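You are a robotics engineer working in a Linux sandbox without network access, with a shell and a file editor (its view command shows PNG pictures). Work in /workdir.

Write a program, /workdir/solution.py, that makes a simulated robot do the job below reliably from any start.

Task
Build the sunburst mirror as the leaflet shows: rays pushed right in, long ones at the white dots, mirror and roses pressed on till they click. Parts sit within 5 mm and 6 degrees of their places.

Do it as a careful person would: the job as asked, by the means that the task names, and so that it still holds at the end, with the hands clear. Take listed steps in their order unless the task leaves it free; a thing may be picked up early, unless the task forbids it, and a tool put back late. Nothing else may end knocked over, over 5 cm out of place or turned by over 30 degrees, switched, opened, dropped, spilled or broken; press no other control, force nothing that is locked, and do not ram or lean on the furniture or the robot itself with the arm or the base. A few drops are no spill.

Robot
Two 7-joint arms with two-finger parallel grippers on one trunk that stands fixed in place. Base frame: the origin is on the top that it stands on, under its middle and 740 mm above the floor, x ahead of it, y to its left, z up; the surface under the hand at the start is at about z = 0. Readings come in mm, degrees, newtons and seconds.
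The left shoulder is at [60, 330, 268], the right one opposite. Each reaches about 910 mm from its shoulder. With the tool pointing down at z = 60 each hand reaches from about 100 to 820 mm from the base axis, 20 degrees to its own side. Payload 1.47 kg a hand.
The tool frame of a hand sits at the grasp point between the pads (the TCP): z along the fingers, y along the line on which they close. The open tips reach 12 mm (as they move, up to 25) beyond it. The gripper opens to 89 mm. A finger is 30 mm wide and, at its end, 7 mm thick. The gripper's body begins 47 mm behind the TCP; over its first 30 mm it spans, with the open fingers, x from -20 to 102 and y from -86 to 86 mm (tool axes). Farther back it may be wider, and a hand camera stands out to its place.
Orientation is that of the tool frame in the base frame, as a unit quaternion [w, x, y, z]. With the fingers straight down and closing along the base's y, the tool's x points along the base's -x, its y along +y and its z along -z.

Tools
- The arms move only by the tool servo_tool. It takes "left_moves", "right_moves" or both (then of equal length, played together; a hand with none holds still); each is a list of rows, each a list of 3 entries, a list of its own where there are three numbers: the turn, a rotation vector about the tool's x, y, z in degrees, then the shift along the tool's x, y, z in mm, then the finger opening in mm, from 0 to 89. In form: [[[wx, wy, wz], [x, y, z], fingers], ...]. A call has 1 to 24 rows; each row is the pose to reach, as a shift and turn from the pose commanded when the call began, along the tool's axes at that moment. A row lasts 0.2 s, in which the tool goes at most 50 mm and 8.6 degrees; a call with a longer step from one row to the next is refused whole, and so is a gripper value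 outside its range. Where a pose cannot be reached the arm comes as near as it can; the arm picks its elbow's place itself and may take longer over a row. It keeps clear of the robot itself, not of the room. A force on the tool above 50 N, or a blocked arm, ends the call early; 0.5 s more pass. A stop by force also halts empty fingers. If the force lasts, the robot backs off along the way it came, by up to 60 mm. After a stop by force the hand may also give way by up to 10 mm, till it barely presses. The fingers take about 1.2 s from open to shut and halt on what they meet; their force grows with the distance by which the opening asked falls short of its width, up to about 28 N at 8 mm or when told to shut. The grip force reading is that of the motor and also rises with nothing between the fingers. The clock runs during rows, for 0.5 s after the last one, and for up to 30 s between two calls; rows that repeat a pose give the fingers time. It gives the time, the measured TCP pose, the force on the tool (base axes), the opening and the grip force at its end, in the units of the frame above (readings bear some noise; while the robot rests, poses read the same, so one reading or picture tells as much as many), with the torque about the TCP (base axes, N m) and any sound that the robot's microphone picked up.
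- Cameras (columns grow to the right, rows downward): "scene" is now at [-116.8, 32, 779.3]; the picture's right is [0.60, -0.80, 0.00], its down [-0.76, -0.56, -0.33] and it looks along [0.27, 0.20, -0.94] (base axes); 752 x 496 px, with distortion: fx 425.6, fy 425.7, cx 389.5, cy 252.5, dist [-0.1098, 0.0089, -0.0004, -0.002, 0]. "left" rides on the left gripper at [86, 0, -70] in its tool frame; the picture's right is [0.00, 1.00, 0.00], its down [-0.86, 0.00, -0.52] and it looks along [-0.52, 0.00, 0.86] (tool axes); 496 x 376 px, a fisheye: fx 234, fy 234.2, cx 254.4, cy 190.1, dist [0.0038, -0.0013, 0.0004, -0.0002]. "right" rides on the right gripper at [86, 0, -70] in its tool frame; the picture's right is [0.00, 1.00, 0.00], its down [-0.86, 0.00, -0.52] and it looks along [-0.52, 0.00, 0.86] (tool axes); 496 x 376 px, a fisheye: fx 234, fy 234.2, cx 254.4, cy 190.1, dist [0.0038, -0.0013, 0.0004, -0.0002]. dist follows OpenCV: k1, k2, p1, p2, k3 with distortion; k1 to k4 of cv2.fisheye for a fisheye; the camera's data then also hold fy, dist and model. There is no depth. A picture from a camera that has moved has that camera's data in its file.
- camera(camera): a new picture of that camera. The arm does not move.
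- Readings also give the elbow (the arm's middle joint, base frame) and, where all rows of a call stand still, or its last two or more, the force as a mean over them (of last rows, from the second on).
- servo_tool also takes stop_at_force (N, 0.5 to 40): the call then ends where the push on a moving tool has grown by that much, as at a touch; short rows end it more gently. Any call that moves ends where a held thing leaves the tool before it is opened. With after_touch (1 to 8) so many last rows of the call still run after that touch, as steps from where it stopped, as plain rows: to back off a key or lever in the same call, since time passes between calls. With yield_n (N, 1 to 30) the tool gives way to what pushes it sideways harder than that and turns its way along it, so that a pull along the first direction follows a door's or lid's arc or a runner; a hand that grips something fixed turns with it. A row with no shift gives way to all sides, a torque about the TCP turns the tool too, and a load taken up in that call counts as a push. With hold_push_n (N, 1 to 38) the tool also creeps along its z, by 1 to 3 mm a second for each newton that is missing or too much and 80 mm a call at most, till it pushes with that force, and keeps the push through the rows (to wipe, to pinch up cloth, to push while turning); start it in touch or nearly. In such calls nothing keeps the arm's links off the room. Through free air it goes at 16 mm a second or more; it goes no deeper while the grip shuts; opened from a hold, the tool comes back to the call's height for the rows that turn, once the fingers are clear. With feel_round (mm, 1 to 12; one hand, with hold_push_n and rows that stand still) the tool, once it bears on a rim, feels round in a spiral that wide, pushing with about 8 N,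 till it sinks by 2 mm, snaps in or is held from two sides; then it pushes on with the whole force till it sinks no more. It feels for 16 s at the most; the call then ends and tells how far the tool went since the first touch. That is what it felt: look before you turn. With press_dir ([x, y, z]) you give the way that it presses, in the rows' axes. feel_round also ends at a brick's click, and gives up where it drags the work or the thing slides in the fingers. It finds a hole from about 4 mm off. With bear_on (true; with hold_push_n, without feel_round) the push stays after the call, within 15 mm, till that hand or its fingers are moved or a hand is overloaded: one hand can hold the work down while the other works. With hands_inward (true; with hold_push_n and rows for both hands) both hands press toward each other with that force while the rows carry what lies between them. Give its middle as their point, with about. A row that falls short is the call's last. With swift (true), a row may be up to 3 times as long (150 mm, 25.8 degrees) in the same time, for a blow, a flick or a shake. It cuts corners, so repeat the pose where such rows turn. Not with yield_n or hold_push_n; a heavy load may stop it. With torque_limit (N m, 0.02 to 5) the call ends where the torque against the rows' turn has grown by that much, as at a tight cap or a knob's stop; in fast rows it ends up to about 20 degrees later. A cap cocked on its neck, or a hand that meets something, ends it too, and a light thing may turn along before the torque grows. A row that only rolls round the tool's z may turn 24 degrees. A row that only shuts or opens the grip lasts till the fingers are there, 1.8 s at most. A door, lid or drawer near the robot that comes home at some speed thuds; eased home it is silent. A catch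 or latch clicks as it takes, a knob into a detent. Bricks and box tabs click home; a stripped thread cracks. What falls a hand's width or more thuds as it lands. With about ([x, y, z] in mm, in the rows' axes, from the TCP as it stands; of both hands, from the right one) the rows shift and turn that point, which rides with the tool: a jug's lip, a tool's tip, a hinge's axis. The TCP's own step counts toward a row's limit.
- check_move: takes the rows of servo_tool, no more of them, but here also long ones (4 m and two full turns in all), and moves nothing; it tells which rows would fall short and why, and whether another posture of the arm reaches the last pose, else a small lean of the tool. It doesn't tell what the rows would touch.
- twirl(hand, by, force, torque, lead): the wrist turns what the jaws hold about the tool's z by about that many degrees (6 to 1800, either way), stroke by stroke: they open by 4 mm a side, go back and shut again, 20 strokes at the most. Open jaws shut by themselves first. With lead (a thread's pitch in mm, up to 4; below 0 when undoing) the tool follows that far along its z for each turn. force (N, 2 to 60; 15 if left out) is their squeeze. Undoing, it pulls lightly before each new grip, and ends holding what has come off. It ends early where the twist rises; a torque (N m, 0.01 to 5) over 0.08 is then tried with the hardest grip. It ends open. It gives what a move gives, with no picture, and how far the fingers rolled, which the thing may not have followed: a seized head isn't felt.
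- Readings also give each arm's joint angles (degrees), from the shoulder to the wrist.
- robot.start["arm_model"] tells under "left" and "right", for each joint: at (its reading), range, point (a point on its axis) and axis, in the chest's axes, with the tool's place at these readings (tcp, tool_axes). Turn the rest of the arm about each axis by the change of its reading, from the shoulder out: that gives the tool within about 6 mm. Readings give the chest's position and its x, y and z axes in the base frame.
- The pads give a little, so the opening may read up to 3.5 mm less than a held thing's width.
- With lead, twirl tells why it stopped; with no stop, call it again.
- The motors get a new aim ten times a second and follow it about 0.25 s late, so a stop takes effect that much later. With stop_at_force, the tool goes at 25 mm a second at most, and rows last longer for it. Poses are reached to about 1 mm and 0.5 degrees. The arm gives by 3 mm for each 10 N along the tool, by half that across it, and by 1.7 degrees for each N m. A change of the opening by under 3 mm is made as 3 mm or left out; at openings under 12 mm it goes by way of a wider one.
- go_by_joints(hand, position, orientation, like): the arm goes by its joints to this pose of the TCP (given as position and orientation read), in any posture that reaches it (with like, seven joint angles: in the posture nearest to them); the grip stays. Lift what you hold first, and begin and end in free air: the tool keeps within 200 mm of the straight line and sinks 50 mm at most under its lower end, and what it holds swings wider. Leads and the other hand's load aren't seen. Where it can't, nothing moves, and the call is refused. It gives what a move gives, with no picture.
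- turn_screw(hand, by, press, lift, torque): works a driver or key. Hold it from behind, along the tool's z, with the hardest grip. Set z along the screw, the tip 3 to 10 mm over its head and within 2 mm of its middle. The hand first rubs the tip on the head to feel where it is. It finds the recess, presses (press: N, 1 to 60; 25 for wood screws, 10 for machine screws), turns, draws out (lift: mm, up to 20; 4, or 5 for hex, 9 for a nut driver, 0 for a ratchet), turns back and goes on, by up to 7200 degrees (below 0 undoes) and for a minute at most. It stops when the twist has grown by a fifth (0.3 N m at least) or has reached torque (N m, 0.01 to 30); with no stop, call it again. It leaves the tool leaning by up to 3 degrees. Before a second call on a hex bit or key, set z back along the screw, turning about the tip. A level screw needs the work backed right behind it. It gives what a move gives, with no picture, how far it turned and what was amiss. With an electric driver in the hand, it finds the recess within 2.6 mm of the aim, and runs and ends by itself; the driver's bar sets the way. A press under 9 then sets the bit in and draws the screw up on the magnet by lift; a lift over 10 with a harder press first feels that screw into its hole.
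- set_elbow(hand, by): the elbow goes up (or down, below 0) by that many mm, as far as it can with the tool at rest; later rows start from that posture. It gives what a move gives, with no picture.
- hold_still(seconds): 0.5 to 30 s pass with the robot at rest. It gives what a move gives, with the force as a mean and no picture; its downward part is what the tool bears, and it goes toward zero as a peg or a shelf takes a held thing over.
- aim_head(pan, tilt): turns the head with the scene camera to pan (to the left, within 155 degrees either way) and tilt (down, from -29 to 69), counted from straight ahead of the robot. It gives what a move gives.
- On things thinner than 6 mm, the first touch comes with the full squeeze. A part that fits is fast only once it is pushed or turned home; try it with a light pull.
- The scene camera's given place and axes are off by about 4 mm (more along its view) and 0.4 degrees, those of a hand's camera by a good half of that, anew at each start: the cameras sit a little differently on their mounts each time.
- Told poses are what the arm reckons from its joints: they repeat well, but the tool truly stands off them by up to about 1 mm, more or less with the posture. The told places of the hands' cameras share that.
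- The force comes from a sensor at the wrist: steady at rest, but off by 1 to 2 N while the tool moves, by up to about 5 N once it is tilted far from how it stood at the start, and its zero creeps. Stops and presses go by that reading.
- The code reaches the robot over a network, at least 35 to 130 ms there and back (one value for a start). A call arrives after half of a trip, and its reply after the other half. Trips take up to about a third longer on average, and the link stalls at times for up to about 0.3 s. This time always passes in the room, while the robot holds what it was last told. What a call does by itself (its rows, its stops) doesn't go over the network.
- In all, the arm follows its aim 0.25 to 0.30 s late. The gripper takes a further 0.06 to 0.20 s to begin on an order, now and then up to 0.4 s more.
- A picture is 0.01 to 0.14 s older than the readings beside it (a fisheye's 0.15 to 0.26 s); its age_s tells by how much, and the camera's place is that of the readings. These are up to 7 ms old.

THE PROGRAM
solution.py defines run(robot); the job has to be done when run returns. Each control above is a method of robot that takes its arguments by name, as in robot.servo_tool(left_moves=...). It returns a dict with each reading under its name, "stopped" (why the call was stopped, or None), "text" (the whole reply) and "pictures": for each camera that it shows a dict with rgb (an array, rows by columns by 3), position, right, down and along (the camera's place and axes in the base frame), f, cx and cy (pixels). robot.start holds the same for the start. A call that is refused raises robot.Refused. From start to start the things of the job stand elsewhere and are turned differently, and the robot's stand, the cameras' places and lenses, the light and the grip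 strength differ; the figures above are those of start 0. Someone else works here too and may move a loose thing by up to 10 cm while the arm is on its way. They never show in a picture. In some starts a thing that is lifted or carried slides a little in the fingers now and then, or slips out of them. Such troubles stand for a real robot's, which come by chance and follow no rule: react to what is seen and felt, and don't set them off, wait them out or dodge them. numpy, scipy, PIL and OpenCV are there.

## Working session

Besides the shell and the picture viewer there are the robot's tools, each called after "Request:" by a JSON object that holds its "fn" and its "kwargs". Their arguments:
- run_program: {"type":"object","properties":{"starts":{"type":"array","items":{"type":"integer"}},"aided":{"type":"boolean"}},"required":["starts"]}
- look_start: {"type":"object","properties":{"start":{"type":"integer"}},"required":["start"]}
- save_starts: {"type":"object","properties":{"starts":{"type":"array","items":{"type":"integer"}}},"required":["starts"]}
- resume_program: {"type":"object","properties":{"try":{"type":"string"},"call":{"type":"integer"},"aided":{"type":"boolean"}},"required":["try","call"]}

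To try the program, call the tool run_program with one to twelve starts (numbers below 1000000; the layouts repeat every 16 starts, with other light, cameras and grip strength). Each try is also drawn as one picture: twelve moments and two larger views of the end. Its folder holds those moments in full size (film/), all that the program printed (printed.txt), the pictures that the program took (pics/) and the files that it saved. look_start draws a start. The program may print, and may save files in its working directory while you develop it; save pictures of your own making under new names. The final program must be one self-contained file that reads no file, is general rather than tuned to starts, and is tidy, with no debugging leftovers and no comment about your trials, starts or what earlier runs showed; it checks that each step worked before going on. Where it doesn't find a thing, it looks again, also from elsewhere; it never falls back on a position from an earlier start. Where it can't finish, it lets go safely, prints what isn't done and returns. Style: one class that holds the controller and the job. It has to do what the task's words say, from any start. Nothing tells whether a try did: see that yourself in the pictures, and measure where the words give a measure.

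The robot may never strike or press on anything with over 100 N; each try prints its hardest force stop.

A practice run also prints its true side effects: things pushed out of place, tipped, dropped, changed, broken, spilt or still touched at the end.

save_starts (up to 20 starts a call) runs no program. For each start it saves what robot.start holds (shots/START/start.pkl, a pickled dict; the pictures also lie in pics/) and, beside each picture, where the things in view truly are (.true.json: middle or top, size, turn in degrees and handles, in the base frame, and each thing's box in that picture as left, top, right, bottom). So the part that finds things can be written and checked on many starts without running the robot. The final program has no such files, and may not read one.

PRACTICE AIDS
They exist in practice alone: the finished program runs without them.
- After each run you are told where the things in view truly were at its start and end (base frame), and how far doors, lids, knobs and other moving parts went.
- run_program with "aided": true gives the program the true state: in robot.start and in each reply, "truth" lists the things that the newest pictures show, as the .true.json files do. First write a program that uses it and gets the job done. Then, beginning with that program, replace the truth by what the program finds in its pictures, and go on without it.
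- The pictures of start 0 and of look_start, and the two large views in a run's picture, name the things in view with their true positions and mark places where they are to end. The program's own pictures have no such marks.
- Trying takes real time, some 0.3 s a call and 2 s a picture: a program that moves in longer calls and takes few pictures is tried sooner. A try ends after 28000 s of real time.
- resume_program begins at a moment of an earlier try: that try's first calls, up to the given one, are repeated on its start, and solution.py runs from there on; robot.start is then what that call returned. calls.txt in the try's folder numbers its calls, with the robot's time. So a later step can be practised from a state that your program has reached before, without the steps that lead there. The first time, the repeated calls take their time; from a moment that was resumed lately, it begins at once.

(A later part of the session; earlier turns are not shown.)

View /workdir/pics/a.png

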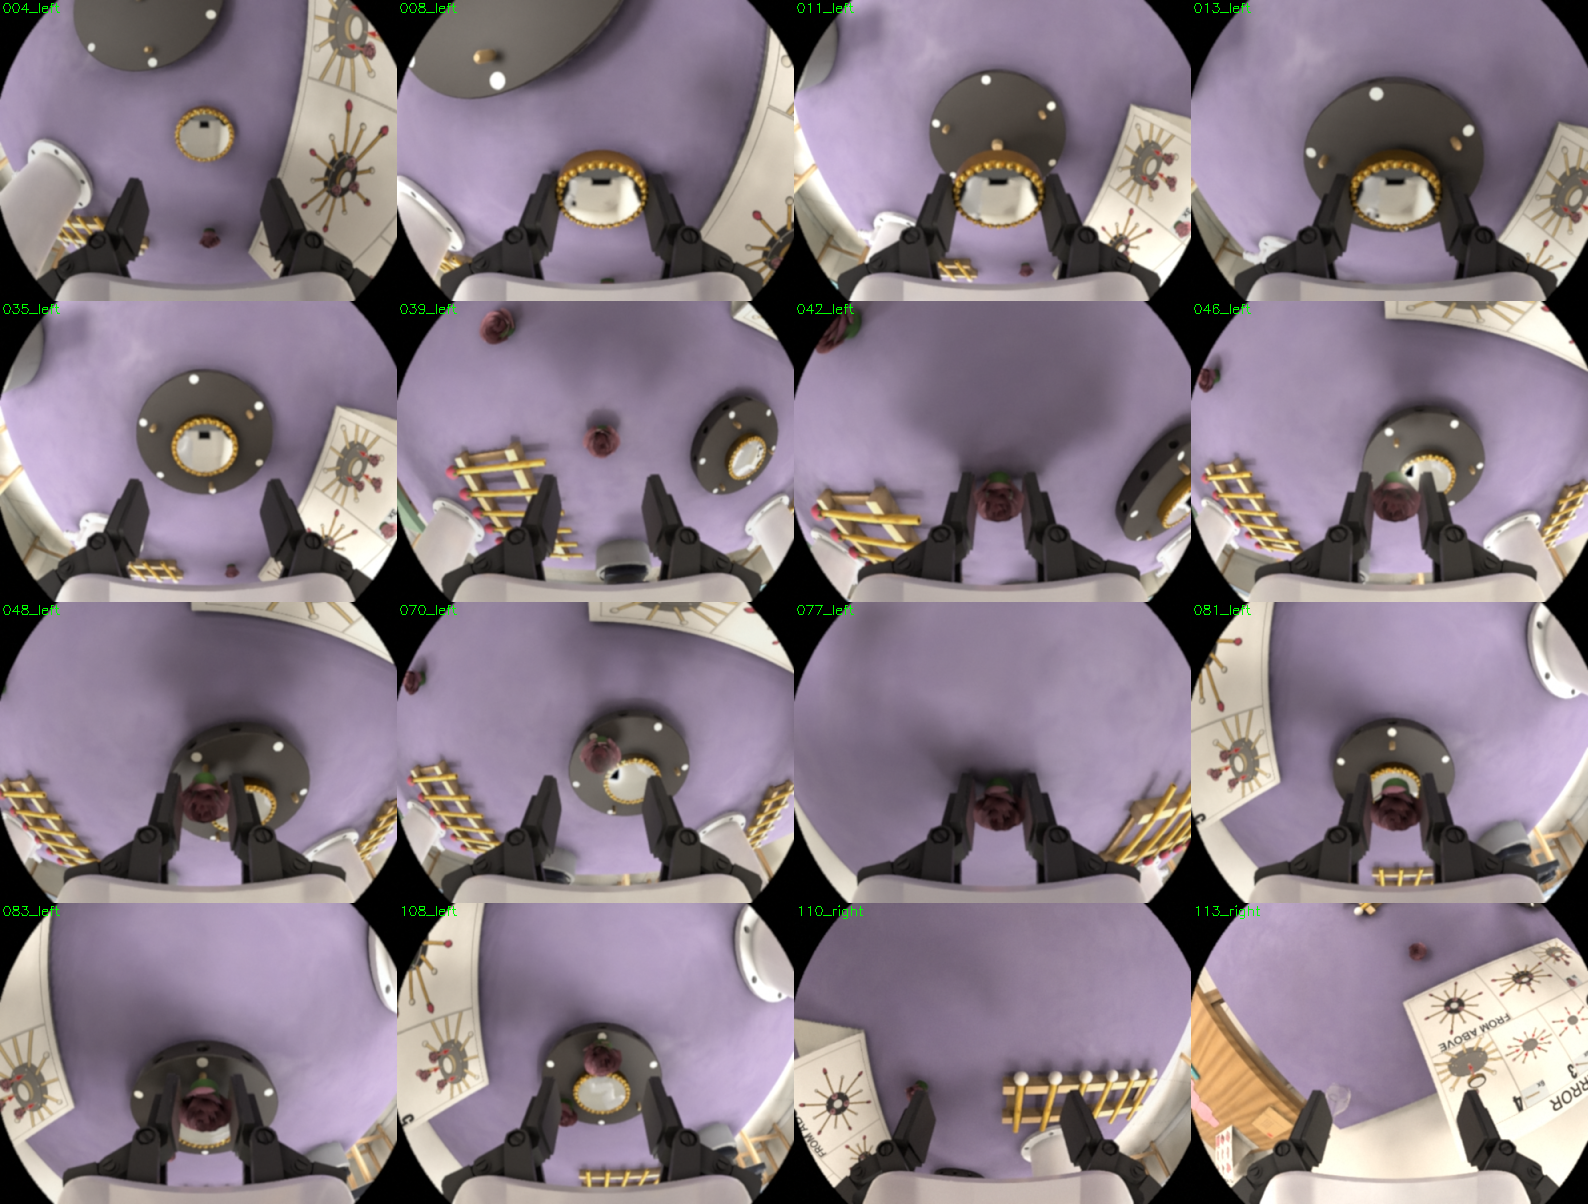

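```bash
cd /workdir && ls -la . dev runs && cat dev/base.py dev/kin.py dev/h.py dev/cam.py dev/geo.py
```

```text
.:
total 40
drwxr-xr-x  7 agent agent 4096 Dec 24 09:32 .
drwxr-xr-x 22 root  root  4096 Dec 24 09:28 ..
drwxr-xr-x  2 agent agent 4096 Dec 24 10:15 dev
-rw-r--r--  1 agent agent  660 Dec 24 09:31 lst.py
drwxr-xr-x  2 agent agent 4096 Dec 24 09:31 pics
drwxr-xr-x 10 agent agent 4096 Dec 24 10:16 runs
drwxr-xr-x 18 agent agent 4096 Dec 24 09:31 shots
-rw-r--r--  1 agent agent 6280 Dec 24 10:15 solution.py
drwxr-xr-x  3 agent agent 4096 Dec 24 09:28 start0

dev:
total 80
drwxr-xr-x 2 agent agent 4096 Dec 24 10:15 .
drwxr-xr-x 7 agent agent 4096 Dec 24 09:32 ..
-rw-r--r-- 1 agent agent 2152 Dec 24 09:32 base.py
-rw-r--r-- 1 agent agent 1775 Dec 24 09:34 cam.py
-rw-r--r-- 1 agent agent 1145 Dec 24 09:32 e1.py
-rw-r--r-- 1 agent agent 1950 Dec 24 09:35 e2.py
-rw-r--r-- 1 agent agent  938 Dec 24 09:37 e3.py
-rw-r--r-- 1 agent agent  804 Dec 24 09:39 e4.py
-rw-r--r-- 1 agent agent 1498 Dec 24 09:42 e5.py
-rw-r--r-- 1 agent agent 1478 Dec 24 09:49 e6.py
-rw-r--r-- 1 agent agent 1842 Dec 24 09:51 e7.py
-rw-r--r-- 1 agent agent 1370 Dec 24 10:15 e8.py
-rw-r--r-- 1 agent agent  712 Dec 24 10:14 geo.py
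-rw-r--r-- 1 agent agent  928 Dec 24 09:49 h.py
-rw-r--r-- 1 agent agent 1830 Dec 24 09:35 kin.py
-rw-r--r-- 1 agent agent  588 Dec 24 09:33 mont.py
-rw-r--r-- 1 agent agent  973 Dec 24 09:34 t1.py
-rw-r--r-- 1 agent agent 1174 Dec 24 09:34 t2.py
-rw-r--r-- 1 agent agent 1487 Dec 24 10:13 t3.py
-rw-r--r-- 1 agent agent 2131 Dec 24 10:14 t4.py

runs:
total 40
drwxr-xr-x 10 agent agent 4096 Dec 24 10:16 .
drwxr-xr-x  7 agent agent 4096 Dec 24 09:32 ..
drwxr-xr-x  4 agent agent 4096 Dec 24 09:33 002_start3
drwxr-xr-x  4 agent agent 4096 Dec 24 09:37 003_start13
drwxr-xr-x  4 agent agent 4096 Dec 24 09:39 004_start13
drwxr-xr-x  4 agent agent 4096 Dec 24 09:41 005_start13
drwxr-xr-x  4 agent agent 4096 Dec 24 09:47 006_start13
drwxr-xr-x  4 agent agent 4096 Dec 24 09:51 007_start4
drwxr-xr-x  4 agent agent 4096 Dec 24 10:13 008_start4
drwxr-xr-x  4 agent agent 4096 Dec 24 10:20 009_start5
import numpy as np, cv2, json, pickle, time, os
from scipy.spatial.transform import Rotation as Rot
def q2R(q): return Rot.from_quat([q[1],q[2],q[3],q[0]]).as_matrix()
def R2q(R):
    q=Rot.from_matrix(R).as_quat(); return [q[3],q[0],q[1],q[2]]
def down(yaw,pitch=0,roll=0):
    "tool x (camera side) points to yaw"
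    c,s=np.cos(np.radians(yaw)),np.sin(np.radians(yaw))
    R=np.array([[c,s,0],[s,-c,0],[0,0,-1.]])
    return R@Rot.from_euler('yx',[pitch,roll],degrees=True).as_matrix()
class B:
    def __init__(s,robot):
        s.r=robot; s.st=dict(robot.start); s.cmd={}; s.g={}
        for h in('left','right'): s.sync(h); s.g[h]=min(89,s.st[h+'_grip_width'])
    def sync(s,h): s.cmd[h]=s.pose(h)
    def pose(s,h): return np.array(s.st[h+'_position'],float),q2R(s.st[h+'_orientation'])
    def up(s,o,v=False):
        s.st.update(o)
        if v: print(o['text'])
        elif o.get('stopped'): print('STOP',o['stopped'])
        return o
    def rows(s,h,p,R,g,step=45,ang=8,n=None):
        p0,R0=s.cmd[h]; d=R0.T@(np.array(p)-p0); w=Rot.from_matrix(R0.T@R).as_rotvec(degrees=True)
        n=n or max(1,int(np.ceil(max(np.linalg.norm(d)/step,np.linalg.norm(w)/ang))))
        return [[(w*k/n).tolist(),(d*k/n).tolist(),g] for k in range(1,n+1)]
    def go(s,h,p=None,R=None,g=None,step=45,v=False,**kw):
        if g is None: g=s.g[h]
        s.g[h]=g
        p=s.cmd[h][0] if p is None else np.array(p,float); R=s.cmd[h][1] if R is None else R
        while True:
            rows=s.rows(h,p,R,g,step); r=rows[:24]
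            o=s.up(s.r.servo_tool(**{h+'_moves':r},**kw),v)
            p0,R0=s.cmd[h]
            s.cmd[h]=(p0+R0@r[-1][1],R0@Rot.from_rotvec(r[-1][0],degrees=True).as_matrix())
            if o['stopped']: s.sync(h); return o
            if len(rows)<=24: return o
    def chk(s,h,p,R,n=1):
        return s.r.check_move(**{h+'_moves':s.rows(h,p,R,s.g[h],n=n)})
    def joints(s,h,p,R,like=None,v=False):
        kw={} if like is None else {'like':list(like)}
        o=s.up(s.r.go_by_joints(hand=h,position=list(map(float,p)),orientation=R2q(R),**kw),v); s.sync(h); return o
    def pic(s,c): return s.r.camera(camera=c)
import numpy as np
LO=np.array([-175,-116,-175,-3,-175,-95,-175.]);HI=np.array([175,118,175,181,175,178,175.])
SH={'left':np.array([60,330,268.]),'right':np.array([60,-330,268.])}
SG={'left':np.array([-1,1,-1,1,-1,1,-1.]),'right':np.ones(7)}
def rz(a):
    c,s=np.cos(a),np.sin(a);o=c*0
    return np.stack([c,-s,o,s,c,o,o,o,o+1],-1).reshape(np.shape(a)+(3,3))
def ry(a):
    c,s=np.cos(a),np.sin(a);o=c*0
    return np.stack([c,o,s,o,o+1,o,-s,o,c],-1).reshape(np.shape(a)+(3,3))
OFF=np.array([[0,0,0],[0,0,0],[0,0,293],[52.5,0,0],[-77.5,0,342.5],[0,0,0],[-76,0,97.]])
def fk(h,q):
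    q=np.radians(np.atleast_2d(q)*SG[h]);n=len(q);R=np.tile(np.eye(3),(n,1,1));p=np.tile(SH[h],(n,1));Ps=[];Rs=[]
    for j in range(7):
        p=p+R@OFF[j];R=R@(ry if j%2 else rz)(q[:,j]);Ps.append(p);Rs.append(R)
    Ps[-1]=p+150*R[:,:,2];Rs[-1]=R*[-1,-1,1]
    return np.stack(Ps,1),np.stack(Rs,1)
def ik(h,p,R,q7=np.arange(-170,171,5.)):
    q7=np.radians(q7);R6=(R*[-1,-1,1])@rz(-q7);W=p-150*R[:,2]-R6@OFF[6]
    v=np.einsum('nji,nj->ni',R6,SH[h]-W);d2=(v*v).sum(1)
    a,b=np.hypot(52.5,293),np.hypot(77.5,342.5)
    with np.errstate(invalid='ignore'):
        q4=np.arccos((d2-a*a-b*b)/(2*a*b))+np.arctan2(52.5,293)+np.arctan2(77.5,342.5)
        u=ry(-q4)@np.array([-52.5,0,-293])-OFF[4]
        out=[]
        for s in(1,-1):
            q6=np.arctan2(-v[:,0],v[:,2])+s*np.arccos(u[:,2]/np.hypot(v[:,0],v[:,2]))
            w=np.einsum('nij,nj->ni',ry(q6),v);q5=-np.arctan2(w[:,1]*np.sign(u[:,0]),w[:,0]*np.sign(u[:,0]))
            M=R6@ry(-q6)@rz(-q5)@ry(-q4)
            for t in(1,-1):
                out.append(np.stack([np.arctan2(t*M[:,1,2],t*M[:,0,2]),t*np.arccos(M[:,2,2]),np.arctan2(t*M[:,2,1],-t*M[:,2,0]),q4,q5,q6,q7],1))
        q=(np.degrees(np.concatenate(out))*SG[h]+178)%360-178
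        return q[((q>LO)&(q<HI)).all(1)]
def best(b,h,p,R):
    Q=ik(h,np.array(p,float),R);c=np.abs(Q[:,2])+np.abs(Q[:,4])+.3*np.abs(Q[:,0]);return b.joints(h,p,R,Q[c.argmin()].tolist()),Q[c.argmin()]
def sh(b,h,t=''):
    s=b.st;print(t,s['t'],s[h+'_position'],'F',s[h+'_ft_force'],'M',s[h+'_moment'],'g',s[h+'_grip_width'],s[h+'_grip_force'],[l for l in s['text'].split('\n') if not l.startswith(('left_','right_','t:','chest','head')) and 'allow' not in l])
def tr(b,n):
    return [(t['centre'],t['yaw'],t['tilt']) for t in b.st['truth'] if n in t['name']]
def goq(b,h,q):
    P,R=fk(h,np.array(q,float));return b.joints(h,P[0,-1],R[0,-1],list(map(float,q)))
def lookR(eye,tgt,upside=1):
    a=np.array(tgt,float)-eye;a/=np.linalg.norm(a);r=np.cross(a,[0,0,1.])*upside;r/=np.linalg.norm(r);d=np.cross(a,r)
    C=np.array([[0,1,0],[-.856,0,-.517],[-.517,0,.856]]).T;R=np.array([r,d,a]).T@C.T
    R=Rot.from_matrix(R).as_matrix();return np.array(eye)-R@[86,0,-70],R
import numpy as np, cv2, json
class Cam:
    def __init__(s,d):
        s.p=np.array(d['position'],float); R=np.array([d['right'],d['down'],d['along']],float).T
        u,_,vt=np.linalg.svd(R); s.R=u@vt
        s.K=np.array([[d['f'],0,d['cx']],[0,d.get('fy',d['f']),d['cy']],[0,0,1.]]); s.d=np.array(d['dist'],float); s.fish=d['model']=='fisheye'
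        s.rgb=d.get('rgb')
    def proj(s,P):
        P=np.asarray(P,float); c=(P-s.p)@s.R; x,y,z=c[...,0],c[...,1],c[...,2]
        if s.fish:
            r=np.hypot(x,y)+1e-12; t=np.arctan2(r,z); k=s.d; t2=t*t
            m=t*(1+t2*(k[0]+t2*(k[1]+t2*(k[2]+t2*k[3]))))/r; a,b=x*m,y*m
        else:
            z=np.maximum(z,1e-6); x,y=x/z,y/z; r2=x*x+y*y; k=s.d; m=1+r2*(k[0]+r2*(k[1]+r2*k[4]))
            a=x*m+2*k[2]*x*y+k[3]*(r2+2*x*x); b=y*m+k[2]*(r2+2*y*y)+2*k[3]*x*y
        return np.stack([s.K[0,0]*a+s.K[0,2],s.K[1,1]*b+s.K[1,2]],-1)
    def ray(s,uv):
        uv=np.asarray(uv,float); f=cv2.fisheye.undistortPoints if s.fish else cv2.undistortPoints
        n=f(uv.reshape(-1,1,2),s.K,s.d).reshape(-1,2); d=np.c_[n,np.ones(len(n))]@s.R.T
        return (d/np.linalg.norm(d,axis=1)[:,None]).reshape(uv.shape[:-1]+(3,))
    def at(s,uv,z):
        d=s.ray(uv); return s.p+d*((z-s.p[2])/d[...,2:])
    def top(s,x0,x1,y0,y1,z,res):
        X,Y=np.meshgrid(np.arange(x1,x0,-res),np.arange(y1,y0,-res),indexing='ij')
        uv=s.proj(np.stack([X,Y,X*0+z],-1)).astype(np.float32)
        return cv2.remap(s.rgb,uv[...,0],uv[...,1],cv2.INTER_CUBIC)
def load(f):
    d=json.load(open(f+'.json')); d['rgb']=cv2.imread(f+'.png')[...,::-1].copy(); return Cam(d)
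def tri(obs):
    A=np.zeros((3,3));b=np.zeros(3)
    for c,uv in obs:
        d=c.ray(uv);M=np.eye(3)-np.outer(d,d);A+=M;b+=M@c.p
    return np.linalg.solve(A,b)
import numpy as np
CAPS=[(-1,(0,0,-268),(0,0,-110),48),
(0,(0,0,-110),(0,0,0),46),(0,(0,-10,0),(0,50,0),48),
(1,(0,50,0),(0,85,0),48),(1,(0,85,0),(0,85,110),44),(1,(0,85,110),(0,0,125),44),(1,(0,0,125),(0,0,200),44),
(2,(0,0,-90),(45,40,-10),42),(2,(52,30,0),(52,-65,0),42),
(3,(0,-65,0),(-77,-65,90),38),(3,(-77,0,100),(-77,0,180),44),
(4,(0,0,-170),(0,-15,-100),38),(4,(0,-60,-80),(0,-60,0),32),
(5,(0,-10,0),(0,20,0),42),(5,(-76,0,-5),(-76,0,70),42),
(6,(0,0,-170),(0,0,-90),38),(6,(0,-28,-72),(0,28,-72),30),(6,(88,0,-72),(88,0,-82),20),(6,(-42,0,-85),(-42,0,-100),22),(6,(0,0,-30),(0,0,10),18),(6,(0,-50,-45),(0,50,-45),16)]
MAST=[((0,0,0),(0,0,20),50),((-75,0,70),(55,0,70),30),((0,0,80),(-100,0,750),28)]
```

View /workdir/start0/pics/000_scene.png

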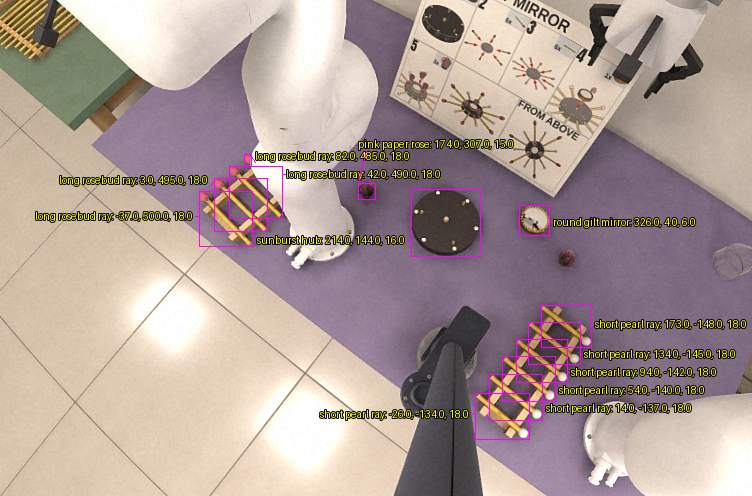

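```bash
cd /workdir && cat lst.py; cat dev/mont.py; ls shots/0 shots/0/pics; cat shots/0/pics/000_scene.true.json | head -60; python dev/mont.py pics/m1.png 2 1.0 shots/1/pics/000_scene.png shots/2/pics/000_scene.png shots/4/pics/000_scene.png shots/7/pics/000_scene.png shots/6/pics/000_scene.png shots/9/pics/000_scene.png
```

```text
import json,pickle,glob,numpy as np
for s in range(16):
    th={}
    for f in glob.glob(f'shots/{s}/pics/*.true.json'):
        d=json.load(open(f))
        for t in d['things']:
            th[(t['name'],tuple(t['centre']))]=t
    st=pickle.load(open(f'shots/{s}/start.pkl','rb'))
    g={}
    for k in sorted(th): g.setdefault(k[0],[]).append(th[k])
    o=f'{s}: '
    for n,l in g.items():
        if 'ray' in n: o+=f" {n[:5]} n{len(l)} {np.mean([t['centre'][:2] for t in l],0).round()} y{l[0]['yaw']} L{l[0]['size'][0]}"
        else: o+=f" {n.split()[-1]} "+' '.join(str([int(x) for x in t['centre'][:2]]) for t in l)+f" s{l[0]['size'][0]}"
    print(o)
import sys,cv2,numpy as np
# mont.py out cols scale files...
out,cols,sc=sys.argv[1],int(sys.argv[2]),float(sys.argv[3])
ims=[]
for f in sys.argv[4:]:
    im=cv2.imread(f); im=cv2.resize(im,None,fx=sc,fy=sc,interpolation=cv2.INTER_CUBIC if sc>1 else cv2.INTER_AREA)
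    cv2.putText(im,f.split('/')[-1][:-4],(2,12),0,0.45,(0,255,0),1); ims.append(im)
h=max(i.shape[0] for i in ims); w=max(i.shape[1] for i in ims)
rows=-(-len(ims)//cols); M=np.zeros((rows*h,cols*w,3),np.uint8)
for k,i in enumerate(ims): M[k//cols*h:k//cols*h+i.shape[0],k%cols*w:k%cols*w+i.shape[1]]=i
cv2.imwrite(out,M)
shots/0:
pics
start.pkl

shots/0/pics:
000_left.json
000_left.png
000_left.true.json
000_right.json
000_right.png
000_right.true.json
000_scene.json
000_scene.png
000_scene.true.json
{"time_s": 0.0, "things": [{"name": "sunburst hub", "centre": [214.0, 144.0, 16.0], "size": [132.0, 132.0, 33.0], "yaw": 109.0, "tilt": 0, "foot_top_z": [0.0, 33.0], "box": [411, 189, 480, 256]}, {"name": "long rosebud ray", "centre": [-37.0, 500.0, 18.0], "size": [161.0, 20.0, 20.0], "yaw": 83.0, "tilt": 0, "foot_top_z": [8.0, 28.0], "box": [199, 191, 252, 246]}, {"name": "long rosebud ray", "centre": [3.0, 495.0, 18.0], "size": [161.0, 20.0, 20.0], "yaw": 83.0, "tilt": 0, "foot_top_z": [8.0, 28.0], "box": [214, 178, 267, 231]}, {"name": "long rosebud ray", "centre": [42.0, 490.0, 18.0], "size": [161.0, 20.0, 20.0], "yaw": 83.0, "tilt": 0, "foot_top_z": [8.0, 28.0], "box": [229, 166, 282, 218]}, {"name": "long rosebud ray", "centre": [82.0, 485.0, 18.0], "size": [161.0, 20.0, 20.0], "yaw": 83.0, "tilt": 0, "foot_top_z": [8.0, 28.0], "box": [244, 154, 251, 166]}, {"name": "long rosebud ray", "centre": [122.0, 479.0, 18.0], "size": [161.0, 20.0, 20.0], "yaw": 83.0, "tilt": 0, "foot_top_z": [8.0, 28.0]}, {"name": "long rosebud ray", "centre": [161.0, 474.0, 18.0], "size": [161.0, 20.0, 20.0], "yaw": 83.0, "tilt": 0, "foot_top_z": [8.0, 28.0]}, {"name": "short pearl ray", "centre": [-26.0, -134.0, 18.0], "size": [106.0, 16.0, 16.0], "yaw": -94.0, "tilt": 0, "foot_top_z": [10.0,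 26.0], "box": [475, 393, 529, 439]}, {"name": "short pearl ray", "centre": [14.0, -137.0, 18.0], "size": [106.0, 16.0, 16.0], "yaw": -94.0, "tilt": 0, "foot_top_z": [10.0, 26.0], "box": [489, 374, 542, 420]}, {"name": "short pearl ray", "centre": [54.0, -140.0, 18.0], "size": [106.0, 16.0, 16.0], "yaw": -94.0, "tilt": 0, "foot_top_z": [10.0, 26.0], "box": [502, 356, 555, 401]}, {"name": "short pearl ray", "centre": [94.0, -142.0, 18.0], "size": [106.0, 16.0, 16.0], "yaw": -94.0, "tilt": 0, "foot_top_z": [10.0, 26.0], "box": [516, 339, 567, 382]}, {"name": "short pearl ray", "centre": [134.0, -145.0, 18.0], "size": [106.0, 16.0, 16.0], "yaw": -94.0, "tilt": 0, "foot_top_z": [10.0, 26.0], "box": [528, 322, 580, 364]}, {"name": "short pearl ray", "centre": [173.0, -148.0, 18.0], "size": [106.0, 16.0, 16.0], "yaw": -94.0, "tilt": 0, "foot_top_z": [10.0, 26.0], "box": [541, 305, 591, 347]}, {"name": "round gilt mirror", "centre": [326.0, 4.0, 6.0], "size": [58.0, 58.0, 11.0], "yaw": -79.0, "tilt": 0, "foot_top_z": [0.0, 11.0], "box": [519, 205, 549, 235]}, {"name": "pink paper rose", "centre": [174.0, 307.0, 15.0], "size": [33.0, 33.0, 29.0], "yaw": 54.0, "tilt": 0, "foot_top_z": [0.0, 29.0], "box": [358, 183, 375, 199]}, {"name": "pink paper rose", "centre": [252.0, 427.0, 15.0], "size": [33.0, 33.0, 29.0], "yaw": -115.0, "tilt": 0, "foot_top_z": [0.0, 29.0]}]}
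```

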